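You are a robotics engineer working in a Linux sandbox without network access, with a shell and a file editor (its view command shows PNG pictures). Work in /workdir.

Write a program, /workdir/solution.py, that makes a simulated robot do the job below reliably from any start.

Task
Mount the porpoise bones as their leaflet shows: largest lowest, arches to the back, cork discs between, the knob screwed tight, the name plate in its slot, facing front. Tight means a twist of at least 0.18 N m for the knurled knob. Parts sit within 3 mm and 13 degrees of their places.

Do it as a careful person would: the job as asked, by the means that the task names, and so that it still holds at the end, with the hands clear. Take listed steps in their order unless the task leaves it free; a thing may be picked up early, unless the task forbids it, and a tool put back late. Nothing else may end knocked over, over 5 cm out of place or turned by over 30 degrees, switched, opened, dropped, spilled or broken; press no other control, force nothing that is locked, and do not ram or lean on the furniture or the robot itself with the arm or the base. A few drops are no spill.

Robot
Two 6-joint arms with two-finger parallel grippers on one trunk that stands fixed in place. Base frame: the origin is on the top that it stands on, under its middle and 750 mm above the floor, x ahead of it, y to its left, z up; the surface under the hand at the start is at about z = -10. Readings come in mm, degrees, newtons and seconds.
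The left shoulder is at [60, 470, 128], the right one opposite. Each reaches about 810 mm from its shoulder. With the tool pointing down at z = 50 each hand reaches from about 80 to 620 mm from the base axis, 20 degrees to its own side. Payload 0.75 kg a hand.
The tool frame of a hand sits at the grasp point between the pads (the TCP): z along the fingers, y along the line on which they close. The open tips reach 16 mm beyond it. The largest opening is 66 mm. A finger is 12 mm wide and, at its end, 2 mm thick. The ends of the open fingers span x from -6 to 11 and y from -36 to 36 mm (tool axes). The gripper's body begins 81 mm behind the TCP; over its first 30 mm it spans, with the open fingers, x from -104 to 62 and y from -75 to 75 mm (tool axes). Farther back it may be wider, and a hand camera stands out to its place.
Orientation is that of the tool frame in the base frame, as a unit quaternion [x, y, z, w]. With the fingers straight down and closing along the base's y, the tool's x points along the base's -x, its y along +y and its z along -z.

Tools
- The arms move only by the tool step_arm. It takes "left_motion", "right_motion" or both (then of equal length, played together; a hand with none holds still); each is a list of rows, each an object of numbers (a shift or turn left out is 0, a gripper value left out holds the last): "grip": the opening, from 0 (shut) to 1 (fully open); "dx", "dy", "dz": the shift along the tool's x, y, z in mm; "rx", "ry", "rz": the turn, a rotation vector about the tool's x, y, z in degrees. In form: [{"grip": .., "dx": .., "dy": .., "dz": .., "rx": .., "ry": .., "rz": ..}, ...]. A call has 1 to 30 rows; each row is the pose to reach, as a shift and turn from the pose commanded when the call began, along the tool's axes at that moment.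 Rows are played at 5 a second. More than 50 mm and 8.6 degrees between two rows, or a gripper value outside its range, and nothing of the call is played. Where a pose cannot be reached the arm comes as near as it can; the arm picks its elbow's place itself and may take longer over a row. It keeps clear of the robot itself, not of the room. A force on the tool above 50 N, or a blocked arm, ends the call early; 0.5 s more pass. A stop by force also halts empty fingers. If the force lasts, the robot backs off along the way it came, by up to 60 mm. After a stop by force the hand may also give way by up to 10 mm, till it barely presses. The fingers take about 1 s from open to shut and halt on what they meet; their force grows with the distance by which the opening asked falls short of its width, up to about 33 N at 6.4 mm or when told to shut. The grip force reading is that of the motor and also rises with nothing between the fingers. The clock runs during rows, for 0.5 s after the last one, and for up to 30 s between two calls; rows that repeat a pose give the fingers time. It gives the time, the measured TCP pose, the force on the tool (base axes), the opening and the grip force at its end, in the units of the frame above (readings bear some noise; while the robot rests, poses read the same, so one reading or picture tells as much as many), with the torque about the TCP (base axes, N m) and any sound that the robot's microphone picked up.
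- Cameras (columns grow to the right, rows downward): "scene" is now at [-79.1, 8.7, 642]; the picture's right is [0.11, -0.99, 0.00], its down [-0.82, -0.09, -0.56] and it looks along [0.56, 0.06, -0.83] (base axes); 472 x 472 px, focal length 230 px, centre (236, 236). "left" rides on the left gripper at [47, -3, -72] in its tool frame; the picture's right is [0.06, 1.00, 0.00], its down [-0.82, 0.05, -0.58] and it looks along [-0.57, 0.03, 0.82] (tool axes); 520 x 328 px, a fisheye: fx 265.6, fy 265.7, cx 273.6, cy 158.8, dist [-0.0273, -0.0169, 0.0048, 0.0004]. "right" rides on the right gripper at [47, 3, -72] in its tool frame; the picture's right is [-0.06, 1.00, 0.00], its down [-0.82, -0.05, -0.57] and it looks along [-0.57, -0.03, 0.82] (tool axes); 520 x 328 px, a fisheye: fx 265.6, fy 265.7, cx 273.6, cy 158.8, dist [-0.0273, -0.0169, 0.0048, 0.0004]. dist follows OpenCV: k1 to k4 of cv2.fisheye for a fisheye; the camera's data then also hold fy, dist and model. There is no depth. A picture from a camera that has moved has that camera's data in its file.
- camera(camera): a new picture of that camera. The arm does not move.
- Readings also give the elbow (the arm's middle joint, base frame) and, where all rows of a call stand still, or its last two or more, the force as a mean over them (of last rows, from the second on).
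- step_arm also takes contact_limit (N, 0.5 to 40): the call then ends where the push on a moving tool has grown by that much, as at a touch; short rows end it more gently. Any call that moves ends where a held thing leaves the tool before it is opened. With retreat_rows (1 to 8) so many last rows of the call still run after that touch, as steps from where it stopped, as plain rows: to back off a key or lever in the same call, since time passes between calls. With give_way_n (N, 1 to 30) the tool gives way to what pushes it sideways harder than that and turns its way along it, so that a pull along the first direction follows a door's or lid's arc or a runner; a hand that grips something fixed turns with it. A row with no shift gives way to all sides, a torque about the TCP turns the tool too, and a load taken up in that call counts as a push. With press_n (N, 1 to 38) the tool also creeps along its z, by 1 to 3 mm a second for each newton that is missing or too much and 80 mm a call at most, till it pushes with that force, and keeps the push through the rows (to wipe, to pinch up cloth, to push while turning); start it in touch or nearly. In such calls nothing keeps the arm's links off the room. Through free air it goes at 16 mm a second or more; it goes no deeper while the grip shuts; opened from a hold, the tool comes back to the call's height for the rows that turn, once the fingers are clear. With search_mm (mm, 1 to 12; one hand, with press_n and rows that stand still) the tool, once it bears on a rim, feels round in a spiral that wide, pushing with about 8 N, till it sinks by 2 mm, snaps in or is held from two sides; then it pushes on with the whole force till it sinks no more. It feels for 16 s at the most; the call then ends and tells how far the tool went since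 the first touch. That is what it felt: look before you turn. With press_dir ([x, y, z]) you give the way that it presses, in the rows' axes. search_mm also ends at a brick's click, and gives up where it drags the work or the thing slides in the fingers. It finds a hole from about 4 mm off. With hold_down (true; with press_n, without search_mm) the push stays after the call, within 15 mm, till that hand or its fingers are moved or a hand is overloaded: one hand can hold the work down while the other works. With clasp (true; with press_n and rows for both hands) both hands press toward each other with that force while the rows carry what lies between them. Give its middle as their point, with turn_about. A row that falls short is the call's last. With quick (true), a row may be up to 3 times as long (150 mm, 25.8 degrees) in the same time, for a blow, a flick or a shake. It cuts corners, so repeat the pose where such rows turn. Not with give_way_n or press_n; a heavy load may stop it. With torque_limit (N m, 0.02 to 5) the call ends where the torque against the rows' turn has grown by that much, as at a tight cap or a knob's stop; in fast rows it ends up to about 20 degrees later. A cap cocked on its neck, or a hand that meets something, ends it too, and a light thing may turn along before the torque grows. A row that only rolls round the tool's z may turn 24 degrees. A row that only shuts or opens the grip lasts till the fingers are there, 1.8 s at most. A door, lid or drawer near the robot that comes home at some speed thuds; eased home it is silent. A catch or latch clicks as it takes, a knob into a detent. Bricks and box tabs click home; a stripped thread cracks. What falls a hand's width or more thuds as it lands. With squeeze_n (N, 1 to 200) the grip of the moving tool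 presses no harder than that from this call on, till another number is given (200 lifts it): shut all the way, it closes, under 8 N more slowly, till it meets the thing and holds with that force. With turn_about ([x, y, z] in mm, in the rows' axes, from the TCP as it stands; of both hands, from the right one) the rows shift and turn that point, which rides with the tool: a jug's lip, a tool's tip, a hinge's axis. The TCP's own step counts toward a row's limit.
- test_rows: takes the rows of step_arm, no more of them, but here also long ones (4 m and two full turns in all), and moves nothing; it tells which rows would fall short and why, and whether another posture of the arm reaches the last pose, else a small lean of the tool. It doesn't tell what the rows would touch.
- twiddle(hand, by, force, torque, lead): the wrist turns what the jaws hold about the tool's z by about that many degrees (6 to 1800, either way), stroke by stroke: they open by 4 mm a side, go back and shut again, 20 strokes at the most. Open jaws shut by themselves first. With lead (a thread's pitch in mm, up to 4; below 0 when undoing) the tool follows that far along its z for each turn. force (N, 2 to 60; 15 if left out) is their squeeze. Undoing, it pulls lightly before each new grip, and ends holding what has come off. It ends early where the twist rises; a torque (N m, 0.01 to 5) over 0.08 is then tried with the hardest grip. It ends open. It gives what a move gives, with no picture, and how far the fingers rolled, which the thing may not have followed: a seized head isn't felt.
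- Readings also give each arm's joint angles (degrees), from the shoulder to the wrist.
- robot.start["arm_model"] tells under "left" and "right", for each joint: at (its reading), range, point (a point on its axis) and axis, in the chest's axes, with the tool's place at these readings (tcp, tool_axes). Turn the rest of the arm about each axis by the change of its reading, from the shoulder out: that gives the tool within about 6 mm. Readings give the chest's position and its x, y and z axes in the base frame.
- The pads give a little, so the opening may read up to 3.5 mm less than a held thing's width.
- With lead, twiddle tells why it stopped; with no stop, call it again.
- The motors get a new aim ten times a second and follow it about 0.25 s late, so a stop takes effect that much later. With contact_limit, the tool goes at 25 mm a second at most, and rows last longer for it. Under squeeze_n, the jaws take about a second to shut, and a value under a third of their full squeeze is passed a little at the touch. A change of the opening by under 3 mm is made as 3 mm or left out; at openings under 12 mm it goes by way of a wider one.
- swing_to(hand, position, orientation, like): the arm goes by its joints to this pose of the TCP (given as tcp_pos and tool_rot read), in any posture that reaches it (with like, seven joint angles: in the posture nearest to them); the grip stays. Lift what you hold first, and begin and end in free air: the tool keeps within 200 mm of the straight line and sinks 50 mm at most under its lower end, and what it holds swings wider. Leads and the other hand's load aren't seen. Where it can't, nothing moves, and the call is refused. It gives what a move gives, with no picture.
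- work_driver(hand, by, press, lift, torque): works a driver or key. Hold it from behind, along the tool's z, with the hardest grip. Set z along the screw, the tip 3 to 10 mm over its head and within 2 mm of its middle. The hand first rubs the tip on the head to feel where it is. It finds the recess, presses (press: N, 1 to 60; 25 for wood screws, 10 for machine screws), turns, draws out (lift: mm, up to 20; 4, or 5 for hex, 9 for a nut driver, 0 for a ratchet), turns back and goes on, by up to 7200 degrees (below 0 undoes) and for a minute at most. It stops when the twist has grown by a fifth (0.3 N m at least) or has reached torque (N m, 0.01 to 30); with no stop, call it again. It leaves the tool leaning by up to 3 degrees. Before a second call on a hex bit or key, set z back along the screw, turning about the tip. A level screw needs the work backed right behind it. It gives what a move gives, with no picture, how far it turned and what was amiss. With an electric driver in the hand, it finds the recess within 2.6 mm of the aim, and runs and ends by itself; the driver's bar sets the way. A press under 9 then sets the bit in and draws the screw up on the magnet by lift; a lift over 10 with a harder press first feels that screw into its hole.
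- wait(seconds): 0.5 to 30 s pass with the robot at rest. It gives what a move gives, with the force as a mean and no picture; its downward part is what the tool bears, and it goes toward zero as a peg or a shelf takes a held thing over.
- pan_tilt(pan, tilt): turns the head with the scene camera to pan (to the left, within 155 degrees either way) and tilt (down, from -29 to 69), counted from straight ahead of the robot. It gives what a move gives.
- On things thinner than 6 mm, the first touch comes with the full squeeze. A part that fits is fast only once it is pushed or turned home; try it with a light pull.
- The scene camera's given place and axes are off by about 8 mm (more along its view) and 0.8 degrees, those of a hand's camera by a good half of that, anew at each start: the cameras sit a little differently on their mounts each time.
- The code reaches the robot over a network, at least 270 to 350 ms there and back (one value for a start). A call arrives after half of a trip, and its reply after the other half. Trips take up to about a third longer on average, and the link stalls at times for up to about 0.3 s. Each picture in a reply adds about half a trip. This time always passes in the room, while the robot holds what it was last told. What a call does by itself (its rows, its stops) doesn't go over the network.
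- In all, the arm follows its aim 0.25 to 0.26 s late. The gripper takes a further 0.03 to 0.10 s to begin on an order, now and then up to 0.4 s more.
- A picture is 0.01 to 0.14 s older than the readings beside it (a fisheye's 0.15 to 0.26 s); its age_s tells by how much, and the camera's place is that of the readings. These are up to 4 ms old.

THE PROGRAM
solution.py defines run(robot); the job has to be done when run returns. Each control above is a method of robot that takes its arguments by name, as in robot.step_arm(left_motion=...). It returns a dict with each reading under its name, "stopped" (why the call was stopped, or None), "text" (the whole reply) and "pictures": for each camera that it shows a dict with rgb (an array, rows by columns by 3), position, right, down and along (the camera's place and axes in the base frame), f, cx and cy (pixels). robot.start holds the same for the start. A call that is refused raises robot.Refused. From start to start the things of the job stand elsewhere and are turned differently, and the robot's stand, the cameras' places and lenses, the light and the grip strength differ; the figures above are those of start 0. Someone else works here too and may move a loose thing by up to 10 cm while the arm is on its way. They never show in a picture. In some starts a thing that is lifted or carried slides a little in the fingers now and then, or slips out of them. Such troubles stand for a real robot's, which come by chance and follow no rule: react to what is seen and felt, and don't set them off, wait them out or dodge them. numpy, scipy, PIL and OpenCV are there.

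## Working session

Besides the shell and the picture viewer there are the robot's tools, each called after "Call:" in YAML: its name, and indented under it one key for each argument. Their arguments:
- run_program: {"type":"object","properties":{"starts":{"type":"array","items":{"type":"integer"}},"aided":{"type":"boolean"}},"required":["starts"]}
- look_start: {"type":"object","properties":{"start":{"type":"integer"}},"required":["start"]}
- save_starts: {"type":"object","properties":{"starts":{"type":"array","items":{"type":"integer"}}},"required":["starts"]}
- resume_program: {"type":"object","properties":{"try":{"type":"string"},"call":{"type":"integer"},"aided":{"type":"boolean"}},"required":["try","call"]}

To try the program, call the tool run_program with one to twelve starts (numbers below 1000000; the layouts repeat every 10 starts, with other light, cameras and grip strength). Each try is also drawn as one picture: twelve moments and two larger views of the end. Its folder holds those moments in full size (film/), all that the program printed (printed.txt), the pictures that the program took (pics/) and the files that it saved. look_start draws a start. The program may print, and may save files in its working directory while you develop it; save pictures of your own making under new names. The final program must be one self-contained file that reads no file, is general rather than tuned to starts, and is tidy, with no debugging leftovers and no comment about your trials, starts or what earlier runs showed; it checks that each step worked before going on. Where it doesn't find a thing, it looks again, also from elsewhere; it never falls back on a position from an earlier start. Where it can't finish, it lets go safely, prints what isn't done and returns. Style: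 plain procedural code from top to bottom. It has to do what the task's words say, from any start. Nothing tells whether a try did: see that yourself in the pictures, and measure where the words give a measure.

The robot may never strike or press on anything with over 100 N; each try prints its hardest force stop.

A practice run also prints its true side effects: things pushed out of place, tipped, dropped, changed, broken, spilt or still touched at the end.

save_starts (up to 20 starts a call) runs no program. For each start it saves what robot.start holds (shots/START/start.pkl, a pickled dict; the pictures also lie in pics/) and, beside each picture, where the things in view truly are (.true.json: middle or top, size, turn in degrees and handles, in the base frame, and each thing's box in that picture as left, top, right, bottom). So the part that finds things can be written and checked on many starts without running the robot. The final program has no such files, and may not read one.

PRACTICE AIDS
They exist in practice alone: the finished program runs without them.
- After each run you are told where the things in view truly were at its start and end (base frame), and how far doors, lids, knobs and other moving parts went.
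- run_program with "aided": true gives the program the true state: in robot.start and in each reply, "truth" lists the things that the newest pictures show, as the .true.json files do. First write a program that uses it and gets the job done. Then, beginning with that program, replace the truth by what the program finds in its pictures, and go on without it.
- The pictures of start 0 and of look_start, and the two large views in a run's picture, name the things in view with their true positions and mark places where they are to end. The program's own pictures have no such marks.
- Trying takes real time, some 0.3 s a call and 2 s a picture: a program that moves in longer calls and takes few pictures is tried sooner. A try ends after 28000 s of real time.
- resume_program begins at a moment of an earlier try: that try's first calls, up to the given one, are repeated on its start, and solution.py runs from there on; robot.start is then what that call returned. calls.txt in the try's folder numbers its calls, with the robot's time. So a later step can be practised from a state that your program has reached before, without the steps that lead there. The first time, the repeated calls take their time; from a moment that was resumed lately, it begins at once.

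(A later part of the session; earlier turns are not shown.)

```bash
cd /workdir/dev/parts && cat 00_head* 05_debug* 10_geom* 20_kin* 30_clear* 40_move*
```

```text
"""Mount the porpoise tail: six bones with cork discs between them, the knob, the name plate.

Lengths are in mm, angles in degrees, poses are 4 x 4 matrices in the base frame.
"""
import math

import cv2
import numpy as np
from scipy import ndimage
from scipy.spatial import cKDTree
from scipy.spatial.transform import Rotation

HANDS = ("left", "right")
SIDE = {"left": 1, "right": -1}
JOINTS = [0, 1, 3, 4, 5, 6]
UP = np.array([0.0, 0.0, 1.0])
FULL_OPENING = 66.0

# The stand at scale 1, from the middle of its wooden block's top face.
ROD_TIP, COLLAR_TOP, SLOT_X, SLOT_TOP, BOARD_TOP = 176.8, 9.0, -50.4, 8.2, -22.0

arms = {}    # per hand: joint model, calibration, last command and last readings
world = {}   # the robot and what is known of the things on the board


class Trouble(Exception):
    """A step did not work out; the message tells why."""

import pickle  # DEBUG
np.set_printoptions(precision=1, suppress=True, linewidth=200)  # DEBUG
LOG = {"events": [], "lines": []}  # DEBUG
def debug(*words, views=None, placed=None, thing=None):  # DEBUG
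    text = " ".join(f"{w:.2f}" if isinstance(w, float) else str(w) for w in words)  # DEBUG
    LOG["lines"].append(f"[{LOG.get('calls', 0)}] " + text)  # DEBUG
    if views is not None:  # DEBUG
        LOG["events"].append(dict(line=len(LOG["lines"]) - 1, views=views, placed=placed, shape=thing["shape"].__name__, sizes=thing["sizes"].copy(),  # DEBUG
                                  stand=(world["stand"]["pose"].copy(), world["stand"]["sizes"].copy()) if "stand" in world else None))  # DEBUG

def checkpoint(tag):  # DEBUG
    w = {k: v for k, v in world.items() if k not in ("robot", "views")}  # DEBUG
    for t in w["things"]:  # DEBUG
        if "shape" in t: t["shape"] = t["shape"].__name__  # DEBUG
    pickle.dump((arms, w), open(f"state{LOG.get('calls', 0)}.pkl", "wb"))  # DEBUG
    for t in w["things"]:  # DEBUG
        if "shape" in t: t["shape"] = globals()[t["shape"]]  # DEBUG
    debug("checkpoint", tag)  # DEBUG
def restore(robot, path):  # DEBUG
    a, w = pickle.load(open(path, "rb"))  # DEBUG
    arms.update(a); world.update(w); world["robot"] = robot  # DEBUG
    LOG["calls"] = int(path.split("state")[-1][:-4])  # DEBUG
    for t in w["things"]:  # DEBUG
        if "shape" in t: t["shape"] = globals()[t["shape"]]  # DEBUG


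# ---------------------------------------------------------------- geometry

def unit(v):
    return v / np.linalg.norm(v, axis=-1, keepdims=True)


def wrap(angle, period=360.0):
    return (angle + period / 2) % period - period / 2


def flat(angle):
    """Level unit vectors with the given headings."""
    a = np.radians(angle)
    return np.stack([np.cos(a), np.sin(a), 0 * a], -1)


def heading(v):
    return math.degrees(math.atan2(v[1], v[0]))


def pose(shift=(0, 0, 0), turn=(0, 0, 0)):
    """Poses from shifts and rotation vectors."""
    shift, turn = np.broadcast_arrays(np.asarray(shift, float), np.radians(turn))
    angle = np.linalg.norm(turn, axis=-1)[..., None, None] / np.pi
    k = np.zeros(turn.shape[:-1] + (3, 3))
    k[..., [2, 0, 1], [1, 2, 0]] = turn
    k[..., [1, 2, 0], [2, 0, 1]] = -turn
    out = np.zeros(turn.shape[:-1] + (4, 4))
    out[..., :3, :3] = np.eye(3) + np.sinc(angle) * k + 0.5 * np.sinc(angle / 2) ** 2 * k @ k
    out[..., :3, 3] = shift
    out[..., 3, 3] = 1
    return out


def frame(origin, axes):
    """Pose from an origin and three rounded axis vectors."""
    u, _, vt = np.linalg.svd(np.array(axes, float).T)
    out = pose(origin)
    out[:3, :3] = u @ vt
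    return out


def inv(t):
    return np.linalg.inv(t)


def apply(t, points):
    return np.asarray(points, float) @ t[:3, :3].T + t[:3, 3]


def turn_of(t):
    return Rotation.from_matrix(t[..., :3, :3]).as_rotvec(degrees=True)


def gap(a, b):
    """Shift and turn, in base axes, that lead from the poses a to the poses b."""
    turn = turn_of(b[..., :3, :3] @ np.swapaxes(a[..., :3, :3], -1, -2))
    return np.concatenate([b[..., :3, 3] - a[..., :3, 3], turn], -1)


def tool_at(point, yaw, pitch):
    """Tool pose that points along the heading yaw, pitch degrees above straight down."""
    return pose(point, (0, 0, yaw)) @ pose(turn=(0, 180 - pitch, 0))


def raised(t, height):
    return pose(UP * height) @ t


# ---------------------------------------------------------------- arm model

def links(hand, q):
    """Motions of the six links from the model's posture to the joint readings q."""
    arm = arms[hand]
    steps = pose(turn=arm["axis"] * (np.asarray(q) - arm["at"])[..., None])
    steps[..., :3, 3] = arm["point"] - (steps[..., :3, :3] @ arm["point"][..., None])[..., 0]
    for j in range(1, 6):
        steps[..., j, :, :] = steps[..., j - 1, :, :] @ steps[..., j, :, :]
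    return steps


def read_pose(hand, q):
    """The tool pose that the robot reports at the joint readings q."""
    return links(hand, q)[..., 5, :, :] @ arms[hand]["tcp"]


def tool_pose(hand, q=None):
    """The calibrated tool pose at the joint readings q, by default the present ones."""
    arm = arms[hand]
    return read_pose(hand, (arm["q"] if q is None else q) + arm["offset"])


def joint_lines(hand, q):
    """A point on each joint's axis, and the axis."""
    arm, t = arms[hand], links(hand, q)
    axis = (t[..., :3, :3] @ arm["axis"][..., None])[..., 0]
    return (t[..., :3, :3] @ arm["point"][..., None])[..., 0] + t[..., :3, 3], axis


def solve(hand, goal, q):
    """Joint readings near q at which the robot reports the goal pose."""
    q = np.array(q, float)
    for _ in range(12):
        t = read_pose(hand, q + np.vstack([np.zeros(6), np.eye(6) * 0.01]))
        error = gap(t[0], goal)
        if np.abs(error).max() < 0.003:
            break
        jac = gap(t[0], t[1:]) / 0.01
        q += np.linalg.solve(jac @ jac.T + 1e-5 * np.eye(6), jac @ error)
    return q


def posture(hand, goal):
    """Joint readings that truly put the tool at the goal; None if the arm cannot do it well."""
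    arm = arms[hand]
    wrist = apply(goal, [0, 0, -199.8]) - arm["point"][1]
    upper, lower, crank = 305.8, 300.0, 11.3
    cos_bend = (wrist @ wrist - upper ** 2 - lower ** 2) / (2 * upper * lower)
    if abs(cos_bend) > 0.985:
        return None
    bend = math.acos(cos_bend)
    lean = (math.atan2(math.hypot(wrist[0], wrist[1]), wrist[2])
            - math.atan2(lower * math.sin(bend), upper + lower * cos_bend))
    q = np.array([-SIDE[hand] * heading(wrist), math.degrees(lean) - crank,
                  math.degrees(bend) + crank, 0, 0, 0])
    straight = read_pose(hand, q)
    axes = joint_lines(hand, q)[1] @ straight[:3, :3]
    r = (inv(straight) @ goal)[:3, :3]
    sign = np.sign(axes[4, 1])
    q[3] = heading(sign * r[:2, 2]) * np.sign(axes[3, 2])
    q[4] = math.degrees(math.acos(np.clip(r[2, 2], -1, 1)))
    q[5] = heading(sign * r[2, :2] * [-1, 1]) * np.sign(axes[5, 2])
    if q[4] < 14 or abs(q[3]) > 100:
        return None
    q = solve(hand, goal, q) - arm["offset"]
    inside = (q > arm["range"][:, 0] + 3).all() and (q < arm["range"][:, 1] - 3).all()
    return q if inside else None


def lag(hand, q):
    """How far each joint rests off its command by weight, and the half width of its friction."""
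    points, axes = joint_lines(hand, q)
    palm = (read_pose(hand, q) @ [-10, 0, -110, 1])[..., :3]
    load = 0
    for mass, place, last in ((0.6, points[..., 2, :], 1), (0.6, points[..., 4, :], 2), (0.7, palm, 5)):
        moment = np.cross(UP, place[..., None, :] - points) * axes
        load = load + mass * moment.sum(-1) * (np.arange(6) <= last) / 1000
    droop = load * [0, -1.4, -1.6, -6, -5, 0]
    return droop, np.abs(load) * 0.9 + [0.26, 0.11, 0.13, 0.13, 0.12, 0.2]


# ---------------------------------------------------------------- keeping clear of things

# The hand as tapered blocks in the tool frame. Each end: z, x from, x to, |y| from, |y| to.
# The first two blocks are a finger and move outward as the hand opens.
HAND_BLOCKS = np.array([
    [[-45, -23, 33, 0, 24], [16, -3, 9, 0, 2.5]],
    [[-81, -25, 33, -6, 36], [-45, -23, 33, 0, 30]],
    [[-150, -27, 27, -1, 76], [-81, -27, 27, -1, 76]],
    [[-96, 20, 63, -1, 20], [-60, 30, 63, -1, 20]],
    [[-114, -106, -63, -1, 22], [-96, -104, -100, -1, 22]],
    [[-145, -112, -20, -1, 22], [-114, -106, -63, -1, 22]],
    [[-230, -35, 35, -1, 40], [-125, -35, 35, -1, 40]]], float)


def hand_blocks(opening):
    blocks = HAND_BLOCKS.copy()
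    blocks[:2, :, 3:] += opening / 2
    return blocks


def block_corners(blocks):
    return np.array([[end[x], side * end[y], end[0]] for side in (1, -1)
                     for end in blocks.reshape(-1, 5) for x in (1, 2) for y in (3, 4)])


def ring(radius, z, count=24):
    return flat(np.arange(count) * 360 / count) * radius + UP * z


def grid(xs, ys, zs):
    return np.stack(np.meshgrid(xs, ys, zs, indexing="ij"), -1).reshape(-1, 3).astype(float)


def robot_points():
    """The camera mast and the feet of the two arms."""
    mast = [ring(56 if z <= 70 else 42 if z <= 140 else 28, z, 20) for z in range(-10, 400, 20)]
    feet = [ring(65, z, 20) + arms[hand]["point"][0] * [1, 1, 0] for hand in HANDS for z in range(20, 160, 20)]
    plates = grid(np.arange(0, 161, 10), [-400, -370, 370, 400], [10])
    return np.vstack(mast + feet + [plates])


def obstacles(*but):
    """Points on everything that stands around, but for the things named."""
    return np.vstack([world["fixed points"]] + [
        apply(thing["pose"], thing["points"]) for thing in world["things"]
        if thing["pose"] is not None and not any(thing is other for other in but)])


def room(tool, opening, points):
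    """The distance between the hand and the nearest of the points, 60 mm at the most."""
    p = apply(inv(tool), points)
    p[:, 1] = np.abs(p[:, 1])
    p = p[(p[:, 2] < 76) & (p[:, 2] > -290) & (p[:, 1] < 136) & (np.abs(p[:, 0] + 25) < 150)]
    if not len(p):
        return 60.0
    rear, front = hand_blocks(opening).transpose(1, 0, 2)[:, :, None, :]
    share = np.clip((p[:, 2] - rear[..., 0]) / (front[..., 0] - rear[..., 0]), 0, 1)
    cut = rear + share[..., None] * (front - rear)
    square = (cut[..., 0] - p[:, 2]) ** 2
    for k in (0, 1):
        square += (np.clip(p[:, k], cut[..., 2 * k + 1], cut[..., 2 * k + 2]) - p[:, k]) ** 2
    return min(60.0, math.sqrt(square.min()))


def path_room(hand, path, points, opening):
    """For each posture of a path, the room left round the hand, the forearm and what is held."""
    arm, out = arms[hand], []
    corners = block_corners(hand_blocks(opening))
    held = arm["held"]
    tree = cKDTree(points) if held else None
    for tool, joints in zip(tool_pose(hand, path), joint_lines(hand, path + arm["offset"])[0]):
        forearm = joints[4] - joints[2]
        along = np.clip((points - joints[2]) @ forearm / (forearm @ forearm), 0.3, 1)
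        free = min(room(tool, opening, points), apply(tool, corners)[:, 2].min() - world["floor"],
                   np.linalg.norm(points - joints[2] - along[:, None] * forearm, axis=1).min() - 40)
        if held:
            carried = apply(tool @ held["in hand"], held["points"])
            free = min(free, tree.query(carried)[0].min(), carried[:, 2].min() - world["floor"])
        out.append(free)
    return np.array(out)


# ---------------------------------------------------------------- moving

def note(reply):
    """Keep the readings of a reply."""
    for hand in HANDS:
        arm = arms[hand]
        told = pose(reply[hand + "_tcp_pos"], Rotation.from_quat(reply[hand + "_tool_rot"]).as_rotvec(degrees=True))
        arm["q"] = solve(hand, told, np.array(reply[hand + "_joint angles"])[JOINTS])
        arm["width"] = reply[hand + "_gripper_width"]
    return reply


def begin(robot):
    start = robot.start
    chest = np.array(start["chest position"])
    for hand in HANDS:
        model, picture = start["arm_model"][hand], start["pictures"][hand]
        tcp = frame(chest + model["tcp"], model["tool_axes"])
        mount = inv(tcp) @ told_camera(picture)
        arms[hand] = {"at": np.array(model["at"])[JOINTS], "range": np.array(model["range"])[JOINTS],
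                      "axis": unit(np.array(model["axis"])[JOINTS]), "tcp": tcp,
                      "point": np.array(model["point"])[JOINTS] + chest, "told mount": mount,
                      "mount": mount, "offset": np.zeros(6), "trim": np.zeros(6), "held": None}
    note(start)
    for hand in HANDS:
        arms[hand]["aim"] = arms[hand]["q"] + lag(hand, arms[hand]["q"])[0]
    world.update({"robot": robot, "things": [], "mounted": [], "floor": 0.0, "fixed points": robot_points()})


def rest_here(hand):
    """Command the arm to where it stands, so that its command is known again."""
    arm = arms[hand]
    arm["aim"] = arm["q"] + lag(hand, arm["q"])[0]
    arm["trim"] = np.zeros(6)
    t = read_pose(hand, arm["aim"])
    try:
        note(world["robot"].swing_to(hand=hand, position=t[:3, 3].tolist(),
                                     orientation=Rotation.from_matrix(t[:3, :3]).as_quat().tolist(),
                                     like=np.insert(arm["aim"], 2, 0).tolist()))
    except world["robot"].Refused:
        arm["aim"] = arm["q"].copy()


def play(hand, aims, grip=None, **options):
    """Command the joint postures, one row each. Raises Trouble if the robot stops short."""
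    arm = arms[hand]
    for first in range(0, len(aims), 30):
        part = aims[first:first + 30]
        steps = inv(read_pose(hand, arm["aim"])) @ read_pose(hand, part)
        rows = [dict(zip(("dx", "dy", "dz", "rx", "ry", "rz"), row.tolist()))
                for row in np.hstack([steps[:, :3, 3], turn_of(steps)]).round(5)]
        if grip is not None:
            rows = [dict(row, grip=grip) for row in rows]
        reply = note(world["robot"].step_arm(**{hand + "_motion": rows}, **options))
        arm["aim"] = part[-1]
        if reply["stopped"] or "out of reach" in reply["text"]:
            rest_here(hand)
            raise Trouble(f"the {hand} arm stopped: {reply['stopped'] or 'out of reach'}")
    return reply


def set_opening(hand, width, squeeze=8):
    """Open or shut the fingers; returns the opening reached."""
    grip = float(np.clip(width / FULL_OPENING, 0, 1))
    play(hand, np.tile(arms[hand]["aim"], (3, 1)), grip, squeeze_n=squeeze)
    return arms[hand]["width"]


def spaced(hand, corners, step):
    """Postures along straight joint moves through the corners, about step mm apart at the tool."""
    path = [corners[0][None]]
    for a, b in zip(corners, corners[1:]):
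        tools = read_pose(hand, np.linspace(a, b, 9))
        moves = gap(tools[:-1], tools[1:])
        longest = max(np.linalg.norm(moves[:, :3], axis=1).max(), 5 * np.linalg.norm(moves[:, 3:], axis=1).max())
        path.append(np.linspace(a, b, 2 + int(8 * longest / step))[1:])
    return np.vstack(path)


def follow(hand, corners, step):
    """Move through the postures, leading each joint by its droop and its friction."""
    arm = arms[hand]
    path = spaced(hand, [arm["q"]] + list(corners), step)
    if len(path) > 3:
        path = np.insert(path, [1, -1], [0.6 * path[0] + 0.4 * path[1], 0.4 * path[-2] + 0.6 * path[-1]], axis=0)
    way = np.diff(path, axis=0)
    way[-1] = path[-1] - path[max(-4, -len(path))]
    droop, friction = lag(hand, path[1:])
    play(hand, path[1:] + droop + arm["trim"] + friction * np.clip(way / 0.06, -1, 1))


def settle(hand, goal, tolerance=0.8, tries=7):
    """In free air, aim again and again until the tool is at the goal."""
    arm, q = arms[hand], posture(hand, goal)
    if q is None:
        raise Trouble(f"the {hand} hand cannot reach its place")
    for attempt in range(tries):
        error = gap(tool_pose(hand), goal)
        if np.linalg.norm(error[:3]) < tolerance * (1 + attempt / 6) and np.linalg.norm(error[3:]) < 0.8:
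            break
        follow(hand, [q], 12)
        arm["trim"] = np.clip(arm["trim"] + 0.35 * (q - arm["q"]), -0.5, 0.5)


def slide(hand, goal, step=10):
    """Move the tool in a straight line; returns the shift by which it falls short."""
    start = tool_pose(hand)
    move = gap(start, goal)
    corners = []
    for share in np.linspace(0, 1, 2 + int(max(np.linalg.norm(move[:3]) / 15, np.linalg.norm(move[3:]) / 6)))[1:]:
        t = pose(turn=move[3:] * share) @ start
        t[:3, 3] = start[:3, 3] + move[:3] * share
        corners.append(posture(hand, t))
    if any(q is None for q in corners):
        raise Trouble(f"the {hand} hand cannot reach its place")
    follow(hand, corners, step)
    return goal[:3, 3] - tool_pose(hand)[:3, 3]


def home(hand):
    return tool_at((170, 400 * SIDE[hand], 270), -30 * SIDE[hand], 20)


def detour(hand, q, height, back):
    """A posture like q with the tool at least that high and drawn back toward the shoulder."""
    t = tool_pose(hand, q)
    t[2, 3] = max(t[2, 3], height)
    inward = unit((arms[hand]["point"][0] - t[:3, 3]) * [1, 1, 0])
    for extra in (0, 25, 50, 100):
        found = posture(hand, pose(inward * (back + extra)) @ t)
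        if found is not None:
            return found
    return q


def travel(hand, goal, step=32):
    """Move to the goal by the first of several ways that keeps well clear of everything."""
    arm, end = arms[hand], posture(hand, goal)
    if end is None:
        raise Trouble(f"the {hand} hand cannot reach its place")
    start, points = arm["q"], obstacles()
    ways = [[]]
    for back in (0, 70, 140):
        for height in (80, 140, 210, 280):
            a, b = detour(hand, start, height, back), detour(hand, end, height, back)
            first, last = detour(hand, start, 80, 0), detour(hand, end, 80, 0)
            ways += [[a], [b], [a, b], [first, a, b, last]]
    ways += [[detour(hand, start, height, back), posture(hand, home(hand)), detour(hand, end, height, back)]
             for height in (140, 280) for back in (0, 70)]
    at_ends = path_room(hand, np.array([start, end]), points, arm["width"])
    best, best_way = -np.inf, None
    for way in ways:
        path = spaced(hand, [start] + way + [end], 14)
        steps = np.arange(len(path))
        wanted = np.minimum(20, np.minimum(at_ends[0] - 3 + steps, at_ends[1] - 3 + steps[::-1]))
        spare = (path_room(hand, path, points, arm["width"]) - np.maximum(wanted, 1))[1:].min()
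        if spare > best:
            best, best_way = spare, way
        if best >= 0:
            break
    if best < -10:
        raise Trouble(f"the {hand} hand has no free way")
    arm["trim"] *= 0.5
    follow(hand, best_way + [end], step)
    if np.linalg.norm(gap(tool_pose(hand), goal)[:3]) > 20:
        rest_here(hand)
        raise Trouble(f"the {hand} hand did not get to its place")
```

```bash
cd /workdir/dev/parts && cat 50_see* 55_fit* 57_shapes* 60_calib*
```

```text
# ---------------------------------------------------------------- pictures

# Corners of a finger's tip and of its root in the tool frame, with the hand shut.
FINGER_PIECES = np.array([
    [[8.7, 0, 16.4], [8.7, 2, 16.4], [-2.2, 0, 16.4], [-20, 3, -45], [-24, 4, -81], [25.5, 20, -45]],
    [[25.5, 32, -45], [25.5, 2, -45], [25.5, 2, -70], [25.5, 36, -70], [-24, 4, -81], [-20, 36, -45]]])


def told_camera(picture):
    return frame(picture["position"], [picture["right"], picture["down"], picture["along"]])


def look(hand):
    """A picture of the hand's camera, with the joint readings and the opening at that moment."""
    arm = arms[hand]
    picture = world["robot"].camera(camera=hand)["pictures"][hand]
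    q = solve(hand, told_camera(picture) @ inv(arm["told mount"]), arm["q"])
    return {"hand": hand, "q": q, "width": arm["width"], "rgb": np.ascontiguousarray(picture["rgb"]),
            "focus": np.array([picture["f"], picture["fy"]]), "centre": np.array([picture["cx"], picture["cy"]]),
            "lens": np.append(picture["dist"][::-1], 1)}


def camera_of(view):
    return tool_pose(view["hand"], view["q"]) @ arms[view["hand"]]["mount"]


def pixels(view, points):
    """Where points, given in the camera's axes, lie in the picture."""
    radius = np.hypot(points[..., :1], points[..., 1:2]) + 1e-9
    angle = np.minimum(np.arctan2(radius, points[..., 2:]), 1.45)
    return points[..., :2] / radius * angle * np.polyval(view["lens"], angle ** 2) * view["focus"] + view["centre"]


def rays(view, uv):
    """Directions of pixels in the camera's axes."""
    xy = (uv - view["centre"]) / view["focus"]
    angle = radius = np.linalg.norm(xy, axis=-1, keepdims=True) + 1e-9
    for _ in range(8):
        angle = radius / np.polyval(view["lens"], angle ** 2)
    return np.concatenate([xy / radius * np.sin(angle), np.cos(angle)], -1)


def sample(image, uv, blend=cv2.INTER_LINEAR):
    return cv2.remap(image, uv.astype(np.float32), None, blend)


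def clear_part(view):
    """Mask of the pixels that show the room, not the fingers or the lens's rim."""
    if "clear" not in view:
        mask = np.zeros(view["rgb"].shape[:2], np.uint8)
        cv2.circle(mask, tuple(int(v) for v in view["centre"]), 268, 1, -1)
        share = np.linspace(0, 1, 8)[:, None, None, None]
        for corners in FINGER_PIECES + [0, view["width"] / 2, 0]:
            points = (corners * share + corners[:, None] * (1 - share)).reshape(-1, 3)
            for side in (1, -1):
                uv = pixels(view, apply(inv(arms[view["hand"]]["mount"]), points * [1, side, 1]))
                cv2.fillConvexPoly(mask, cv2.convexHull(uv.round().astype(np.int32)), 0)
        view["clear"] = mask
    return view["clear"]


# ---------------------------------------------------------------- fitting outlines to pictures

PALE = np.array([0.0, 0.35, 0.65])    # colour weights that make bone stand out,
WARM = np.array([1.0, -0.2, -0.8])    # brass, cork and wood,
LIGHT = np.array([0.5, 0.5, 0.0])     # and any face against a dark hole


def curve(points, contrast, seen=True, bulge=0.0):
    """Edge pieces along a line of points. The side that contrast favours lies to the left as
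    seen from the camera; a rounded edge shows bulge mm to the right of its line."""
    count = len(points) - 1
    return np.column_stack([points[:-1], points[1:], np.broadcast_to(contrast, (count, 3)),
                            np.broadcast_to(seen, count), np.broadcast_to(bulge, count)])


def line(a, b, count, contrast, seen=True, bulge=0.0):
    return curve(np.linspace(a, b, count + 1), contrast, seen, bulge)


def colours(view):
    if "smooth" not in view:
        view["smooth"] = cv2.GaussianBlur(view["rgb"], (0, 0), 0.7)
    return view["smooth"]


def edge_places(shape, placed, sizes, view, camera):
    """The shape's edge pieces, with their middles, left normals and lengths in the picture."""
    t = inv(camera) @ placed
    edges = shape(sizes, inv(t)[:3, 3])
    ends = apply(t, edges[:, :6].reshape(-1, 2, 3))
    middle = ends.mean(1)
    across = np.cross(middle, ends[:, 1] - ends[:, 0])
    across *= edges[:, 10:] / (np.linalg.norm(across, axis=1, keepdims=True) + 1e-9)
    uv = pixels(view, ends + across[:, None])
    along = uv[:, 1] - uv[:, 0]
    length = np.linalg.norm(along, axis=1) + 1e-9
    return edges, uv.mean(1), along[:, ::-1] * [1, -1] / length[:, None], length


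def edge_strength(view, edges, middle, left, length, offsets):
    """How plainly each piece's edge shows at each offset along its normal, from 0 to 1."""
    steps = np.arange(offsets[0] - 1, offsets[-1] + 1.1, 0.5)
    uv = middle[:, None] + left[:, None] * steps[:, None]
    aside = (left[:, ::-1] * [1, -1] * np.clip(length / 3, 0.6, 3)[:, None])[:, None]
    rgb = sum(sample(colours(view), uv + k * aside).astype(float) for k in (-1, 0, 1)) / 3
    change = rgb[:, 4:] - rgb[:, :-4]
    rise = np.maximum(np.einsum("nkc,nc->nk", change, edges[:, 6:9]),
                      view.get("any edge", 0) * np.linalg.norm(change, axis=2))
    clear = sample(clear_part(view), uv, cv2.INTER_NEAREST)
    return rise / (rise + 14) * np.minimum(clear[:, 4:], clear[:, :-4])


def best_shift(jac, strength, offsets, spread):
    """Search the unknowns at random, in ever narrower rounds, for where most edges show."""
    rng, rows = np.random.default_rng(0), np.arange(len(jac))
    mean, root = np.zeros(len(spread)), np.diag(spread)
    for blur in (5, 4, 3, 2, 1.5):
        soft = ndimage.gaussian_filter1d(strength, blur, axis=1, mode="constant")
        tries = mean + rng.standard_normal((1200, len(spread))) @ root.T
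        columns = np.clip(np.round(2 * (tries @ jac.T - offsets[0])), 0, len(offsets) - 1).astype(int)
        score = soft[rows, columns].mean(1) - 0.002 * ((tries / spread) ** 2).sum(1)
        elite = tries[np.argsort(-score)[:30]]
        mean = elite[:6].mean(0)
        root = np.linalg.cholesky(np.atleast_2d(np.cov(elite.T)) + np.diag((0.03 * spread) ** 2))
    return mean


def fit(shape, placed, sizes, spread, views, cameras=None, search=8):
    """Fit a shape's pose and sizes to the pictures, starting from a guess with the given spread
    (shifts, turns, sizes). Returns the pose, the sizes and the share of edges found."""
    cameras = [camera_of(view) for view in views] if cameras is None else cameras
    spread = np.pad(np.array(spread, float), (0, 6 + len(sizes) - len(spread)))
    free = np.flatnonzero(spread)
    slack = np.concatenate([spread[free], np.full(2 * len(views), 0.5 if len(views) > 1 else 0.01)])
    x, share = np.zeros(len(slack)), 0.0

    def state(values):
        full = np.zeros(len(spread))
        full[free] = values[:len(free)]
        return placed @ pose(full[:3], full[3:6]), sizes + full[6:]

    for turn, width in enumerate((search, min(search, 5), 3, 2, 2)):
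        offsets, parts = np.arange(-width, width + 0.1, 0.5), []
        for k, (view, camera) in enumerate(zip(views, cameras)):
            edges, middle, left, length = edge_places(shape, *state(x), view, camera)
            own = slice(len(free) + 2 * k, len(free) + 2 * k + 2)
            jac = np.zeros((len(edges), len(x)))
            for n, nudge in enumerate(np.eye(len(x))[:len(free)] * 0.01):
                jac[:, n] = ((edge_places(shape, *state(x + nudge), view, camera)[1] - middle) * left).sum(1) / 0.01
            jac[:, own], middle = left, middle + x[own]
            near = middle[:, None] + left[:, None] * [[-1.5], [1.5]]
            keep = (edges[:, 9] > 0) & (length > 0.5) & sample(clear_part(view), near, cv2.INTER_NEAREST).all(1)
            if keep.any():
                strength = edge_strength(view, edges[keep], middle[keep], left[keep], length[keep], offsets)
                parts.append((jac[keep], strength, edges[keep, 9] * np.minimum(length[keep] / 4, 1)))
        if sum(len(part[0]) for part in parts) < 12:
            return placed, sizes, 0.0
        jac, strength, worth = (np.concatenate(column) for column in zip(*parts))
        if turn == 0:
            x[:len(free)] = best_shift(jac[:, :len(free)], strength * worth[:, None], offsets, spread[free])
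            continue
        rows = np.arange(len(jac))
        peak = (strength * np.exp(-0.5 * (offsets / width) ** 2))[:, 1:-1].argmax(1) + 1
        before, top, after = (strength[rows, peak + k] for k in (-1, 0, 1))
        miss = offsets[peak] + np.clip(0.25 * (after - before) / np.maximum(2 * top - before - after, 1e-3), -0.5, 0.5)
        step = np.zeros(len(x))
        for scale in (width / 2, width / 3, width / 3):
            weight = 4 * worth * top ** 2 / (1 + ((miss - jac @ step) / scale) ** 2) ** 2
            step = np.linalg.solve((jac.T * weight) @ jac + np.diag(slack ** -2.0),
                                   jac.T @ (weight * miss) - x / slack ** 2)
        x += step
        share = np.average((np.abs(miss - jac @ step) < 1) & (top > 0.3), weights=worth)
    return *state(x), share


# ---------------------------------------------------------------- the shapes of the things
# A part's origin is the middle of its top face; x points to its back and z up.

def rim(radius, z, eye, contrast, low, high, round_off=0.0, count=36, worth=1.0):
    """A level circle; seen where the wall below it faces the eye by between low and high."""
    angles = np.linspace(0, 360, count + 1)
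    points = flat(angles) * np.reshape(radius - round_off, (-1, 1)) + UP * z
    facing = (flat(angles[1:] - 180 / count) * unit(eye - (points[1:] + points[:-1]) / 2)).sum(1)
    return curve(points, contrast, worth * ((facing > low) & (facing < high)), round_off)


def tube(points, radius, contrast, seen=True):
    """Both sides of a round bar."""
    radius, seen = (np.broadcast_to(v, len(points) - 1) for v in (radius, seen))
    return np.vstack([curve(points, contrast, seen, radius), curve(points[::-1], contrast, seen[::-1], radius[::-1])])


def oblong(x0, x1, y0, y1, z, counts, contrast, seen=(1, 1, 1, 1), inset=0.12):
    """A level rectangle without its corners: front, right, back and left side."""
    corners = np.array([[x0, y1, z], [x0, y0, z], [x1, y0, z], [x1, y1, z], [x0, y1, z]], float)
    return np.vstack([line(a + inset * (b - a), b + inset * (a - b), counts[k % 2], contrast, seen[k])
                      for k, (a, b) in enumerate(zip(corners, corners[1:]))])


def bone_sizes(scale, rank):
    """Body radius, height, half span of the wings and length of the spine; rank 0 is the largest."""
    return scale * (np.array([19.9, 24, 60.2, 65.8]) - rank * np.array([1.48, 1.04, 7.03, 7.2]))


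def bone_edges(sizes, eye):
    scale, rank = sizes
    radius, height, span, spine = bone_sizes(scale, rank)
    hole = 3.96 * scale
    parts = [oblong(-hole, hole, -hole, hole, 0, (4, 4), -LIGHT, (2, 2, 2, 2), 0.16),
             rim(radius + 0.1, -1.9, eye, PALE, -1, 0.1, 1.5), rim(radius + 0.1, 1.5 - height, eye, PALE, 0.25, 1, 1.5),
             rim(radius - 1.6, -0.2, eye, -PALE, 0.3, 1, worth=0.4),
             tube(np.linspace(-0.5, -0.85, 4)[:, None] * height * UP, radius * np.array([0.93, 0.94, 0.97]), PALE,
                  0.6 * (math.hypot(*eye[:2]) > 1.3 * eye[2]))]
    wing = (radius + 2, span, 6.6 * scale - height, 2.2, np.linspace(6.5, 7.5, 8) * scale * (1 - rank / 15), 2.1)
    back = (radius + 12, spine, scale * (0.86 * rank - 15.8), 0, np.full(8, 2.15 * scale), 5.1 * scale)
    for angle, (first, last, z, sweep, wide, thick) in ((90, wing), (-90, wing), (0, back)):
        out = flat(angle)
        points = np.linspace(out * first, out * (last - min(4, wide[-1])) + [sweep, 0, 0], 9) + UP * z
        middle = (points[1:] + points[:-1]) / 2
        sight = eye - middle
        slant = np.arctan2(sight[:, 2], np.abs(sight @ flat(angle + 90)))
        level = sight[:, :2] / np.maximum(sight[:, 2:], 1e-3)
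        past = np.clip(-(middle[:, :2] * level).sum(1) / (level ** 2 + 1e-9).sum(1), -z - height, -z)
        seen = 0.6 * (np.linalg.norm(middle[:, :2] + past[:, None] * level, axis=1) > radius + 2)
        parts.append(tube(points, np.hypot(wide * np.sin(slant), thick * np.cos(slant)), PALE, seen))
        tip = out * (last - wide[-1]) + flat(angle + np.linspace(-40, 40, 4)) * (wide[-1] - 1.5)
        parts.append(curve(tip + [sweep, 0, z], PALE, seen[-1], 1.5))
    return np.vstack(parts)


def disc_edges(sizes, eye):
    radius, height, hole = sizes[0] * np.array([12.15, 4.8, 5.9])
    return np.vstack([rim(radius, -0.5, eye, WARM, -1, 0.05, 0.5, 28),
                      rim(radius, 0.5 - height, eye, WARM, 0.05, 1, 0.5, 28),
                      rim(hole, 0, eye, -LIGHT, -0.05, 1, 0, 18)])


def knob_edges(sizes, eye):
    radius, height, body, neck = sizes[0] * np.array([12.13, 20, 13.7, 7.5])
    return np.vstack([rim(radius, -2.5, eye, WARM, -1, 0.0, 2.5, 28), rim(radius, 1 - body, eye, WARM, 0.0, 0.45, 1, 28),
                      tube(np.linspace(-3, 1 - body, 5)[:, None] * UP, radius, WARM, math.hypot(*eye[:2]) > 0.4 * eye[2]),
                      rim(neck, -height, eye, WARM, 0.6, 1, 0, 20)])


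def plate_edges(sizes, eye):
    """The second size is how much of the plate's foot a holder hides."""
    x, y, height = sizes[0] * np.array([2, 32.8, 27])
    facing = (eye[0] < -x, eye[1] < -y, eye[0] > x, eye[1] > y)
    parts = [oblong(-x, x, -y, y, 0, (14, 2), WARM, [not f for f in facing], 0.04),
             oblong(-x, x, -y, y, -height, (14, 2), WARM, [f and sizes[1] < 1 for f in facing], 0.04)]
    for k, corner in enumerate(([-x, -y, 0], [x, -y, 0], [x, y, 0], [-x, y, 0])):
        ends = [corner - UP, corner - UP * (height - sizes[1] - 1)]
        parts.append(line(*ends[::-1 if facing[k] else 1], 6, WARM, facing[k] != facing[(k + 1) % 4]))
    return np.vstack(parts)


def stand_edges(sizes, eye):
    """The origin is on the rod's axis, level with the top of the wooden block.
    The second size is the height up to which parts hide the rod."""
    scale, hidden = sizes
    eye, tip = eye / scale, ROD_TIP
    facing = (eye[0] < -62, eye[1] < -60, eye[0] > 52, eye[1] > 60)
    parts = [oblong(-61.2, 51.5, -59, 59, -0.5, (14, 14), WARM, [not f for f in facing]),
             oblong(-62.2, 52.3, -59.9, 59.9, -12, (14, 14), WARM, facing)]
    facing = (eye[0] < -58, eye[1] < -41, eye[0] > -42, eye[1] > 41)
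    parts += [oblong(-58.3, -42.5, -40.6, 40.6, SLOT_TOP, (12, 3), LIGHT, [not f for f in facing]),
              oblong(-58.3, -42.5, -40.6, 40.6, 0, (12, 3), LIGHT, facing),
              oblong(SLOT_X - 2.07, SLOT_X + 2.07, -33.2, 33.2, SLOT_TOP, (12, 2), -LIGHT)]
    heights = np.linspace(15, tip - 17, 36)
    parts += [tube(heights[:, None] * UP, 3.78 * np.abs(unit(eye[:2])).sum(), WARM, heights[:-1] > hidden / scale),
              tube(np.linspace(tip - 10, tip - 1.5, 5)[:, None] * UP, 2.2, WARM, hidden / scale < tip),
              rim(2.2, tip - 1, eye, WARM, -1, -0.2 if hidden / scale < tip else -1, 1, 6)]
    edges = np.vstack(parts)
    edges[:, [0, 1, 2, 3, 4, 5, 10]] *= scale
    return edges



# ---------------------------------------------------------------- calibration

def matched_rays(views):
    """For features seen in two pictures: the pictures' numbers and the two rays."""
    sift, spots = cv2.SIFT_create(1000, contrastThreshold=0.015), []
    for view in views:
        keys, marks = sift.detectAndCompute(cv2.cvtColor(view["rgb"], cv2.COLOR_RGB2GRAY), None)
        uv = np.array([key.pt for key in keys]) - 0.25
        spots.append((uv, rays(view, uv), np.sqrt(marks / marks.sum(1, keepdims=True)), camera_of(view)[:3, 2]))
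    found = []
    for i, (uv_a, rays_a, marks_a, along_a) in enumerate(spots):
        for j, (uv_b, rays_b, marks_b, along_b) in enumerate(spots[:i]):
            if along_a @ along_b < 0.3:
                continue
            likeness = marks_a @ marks_b.T
            best, top = likeness.argmax(1), np.partition(likeness, -2, axis=1)[:, -2:]
            good = (1 - top[:, 1] < 0.55 * (1 - top[:, 0])) & (likeness.argmax(0)[best] == np.arange(len(best)))
            good &= np.linalg.norm(uv_a - uv_b[best], axis=1) > 3
            if good.sum() >= 8:
                found.append(np.hstack([np.tile([i, j], (good.sum(), 1)), rays_a[good], rays_b[best[good]]]))
    if not found:
        raise Trouble("the pictures have nothing in common")
    return np.vstack(found)


def calibrate(views, matches, prior, spread, x, scales):
    """Fit each arm's joint offsets and camera mount so that the matched rays meet."""
    pair = matches[:, :2].astype(int)
    readings = np.array([view["q"] for view in views])
    owner = np.array([view["hand"] for view in views])

    def misses(values):
        cameras = np.zeros((len(views), 4, 4))
        for hand, v in zip(HANDS, values.reshape(2, 12)):
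            arm = arms[hand]
            arm["offset"], arm["mount"] = v[:6].copy(), pose(v[6:9]) @ arm["told mount"] @ pose(turn=v[9:])
            cameras[owner == hand] = tool_pose(hand, readings[owner == hand]) @ arm["mount"]
        a = np.einsum("nij,nj->ni", cameras[pair[:, 0], :3, :3], matches[:, 2:5])
        b = np.einsum("nij,nj->ni", cameras[pair[:, 1], :3, :3], matches[:, 5:8])
        base = cameras[pair[:, 1], :3, 3] - cameras[pair[:, 0], :3, 3]
        across_a, across_b = np.cross(base, a), np.cross(base, b)
        return 265 * (across_a * b).sum(1) / np.sqrt((across_a ** 2 + across_b ** 2).sum(1) + 1e-6)

    for scale in scales:
        miss = misses(x)
        jac = np.array([misses(x + nudge) - miss for nudge in np.eye(24) * 1e-3]) / 1e-3
        weight = 0.05 / (scale * (1 + (miss / scale) ** 2)) ** 2
        x = x - np.linalg.solve((jac * weight) @ jac.T + np.diag(spread ** -2.0),
                                jac @ (weight * miss) + (x - prior) / spread ** 2)
    return x, (np.abs(misses(x)) < 0.7).mean()
```

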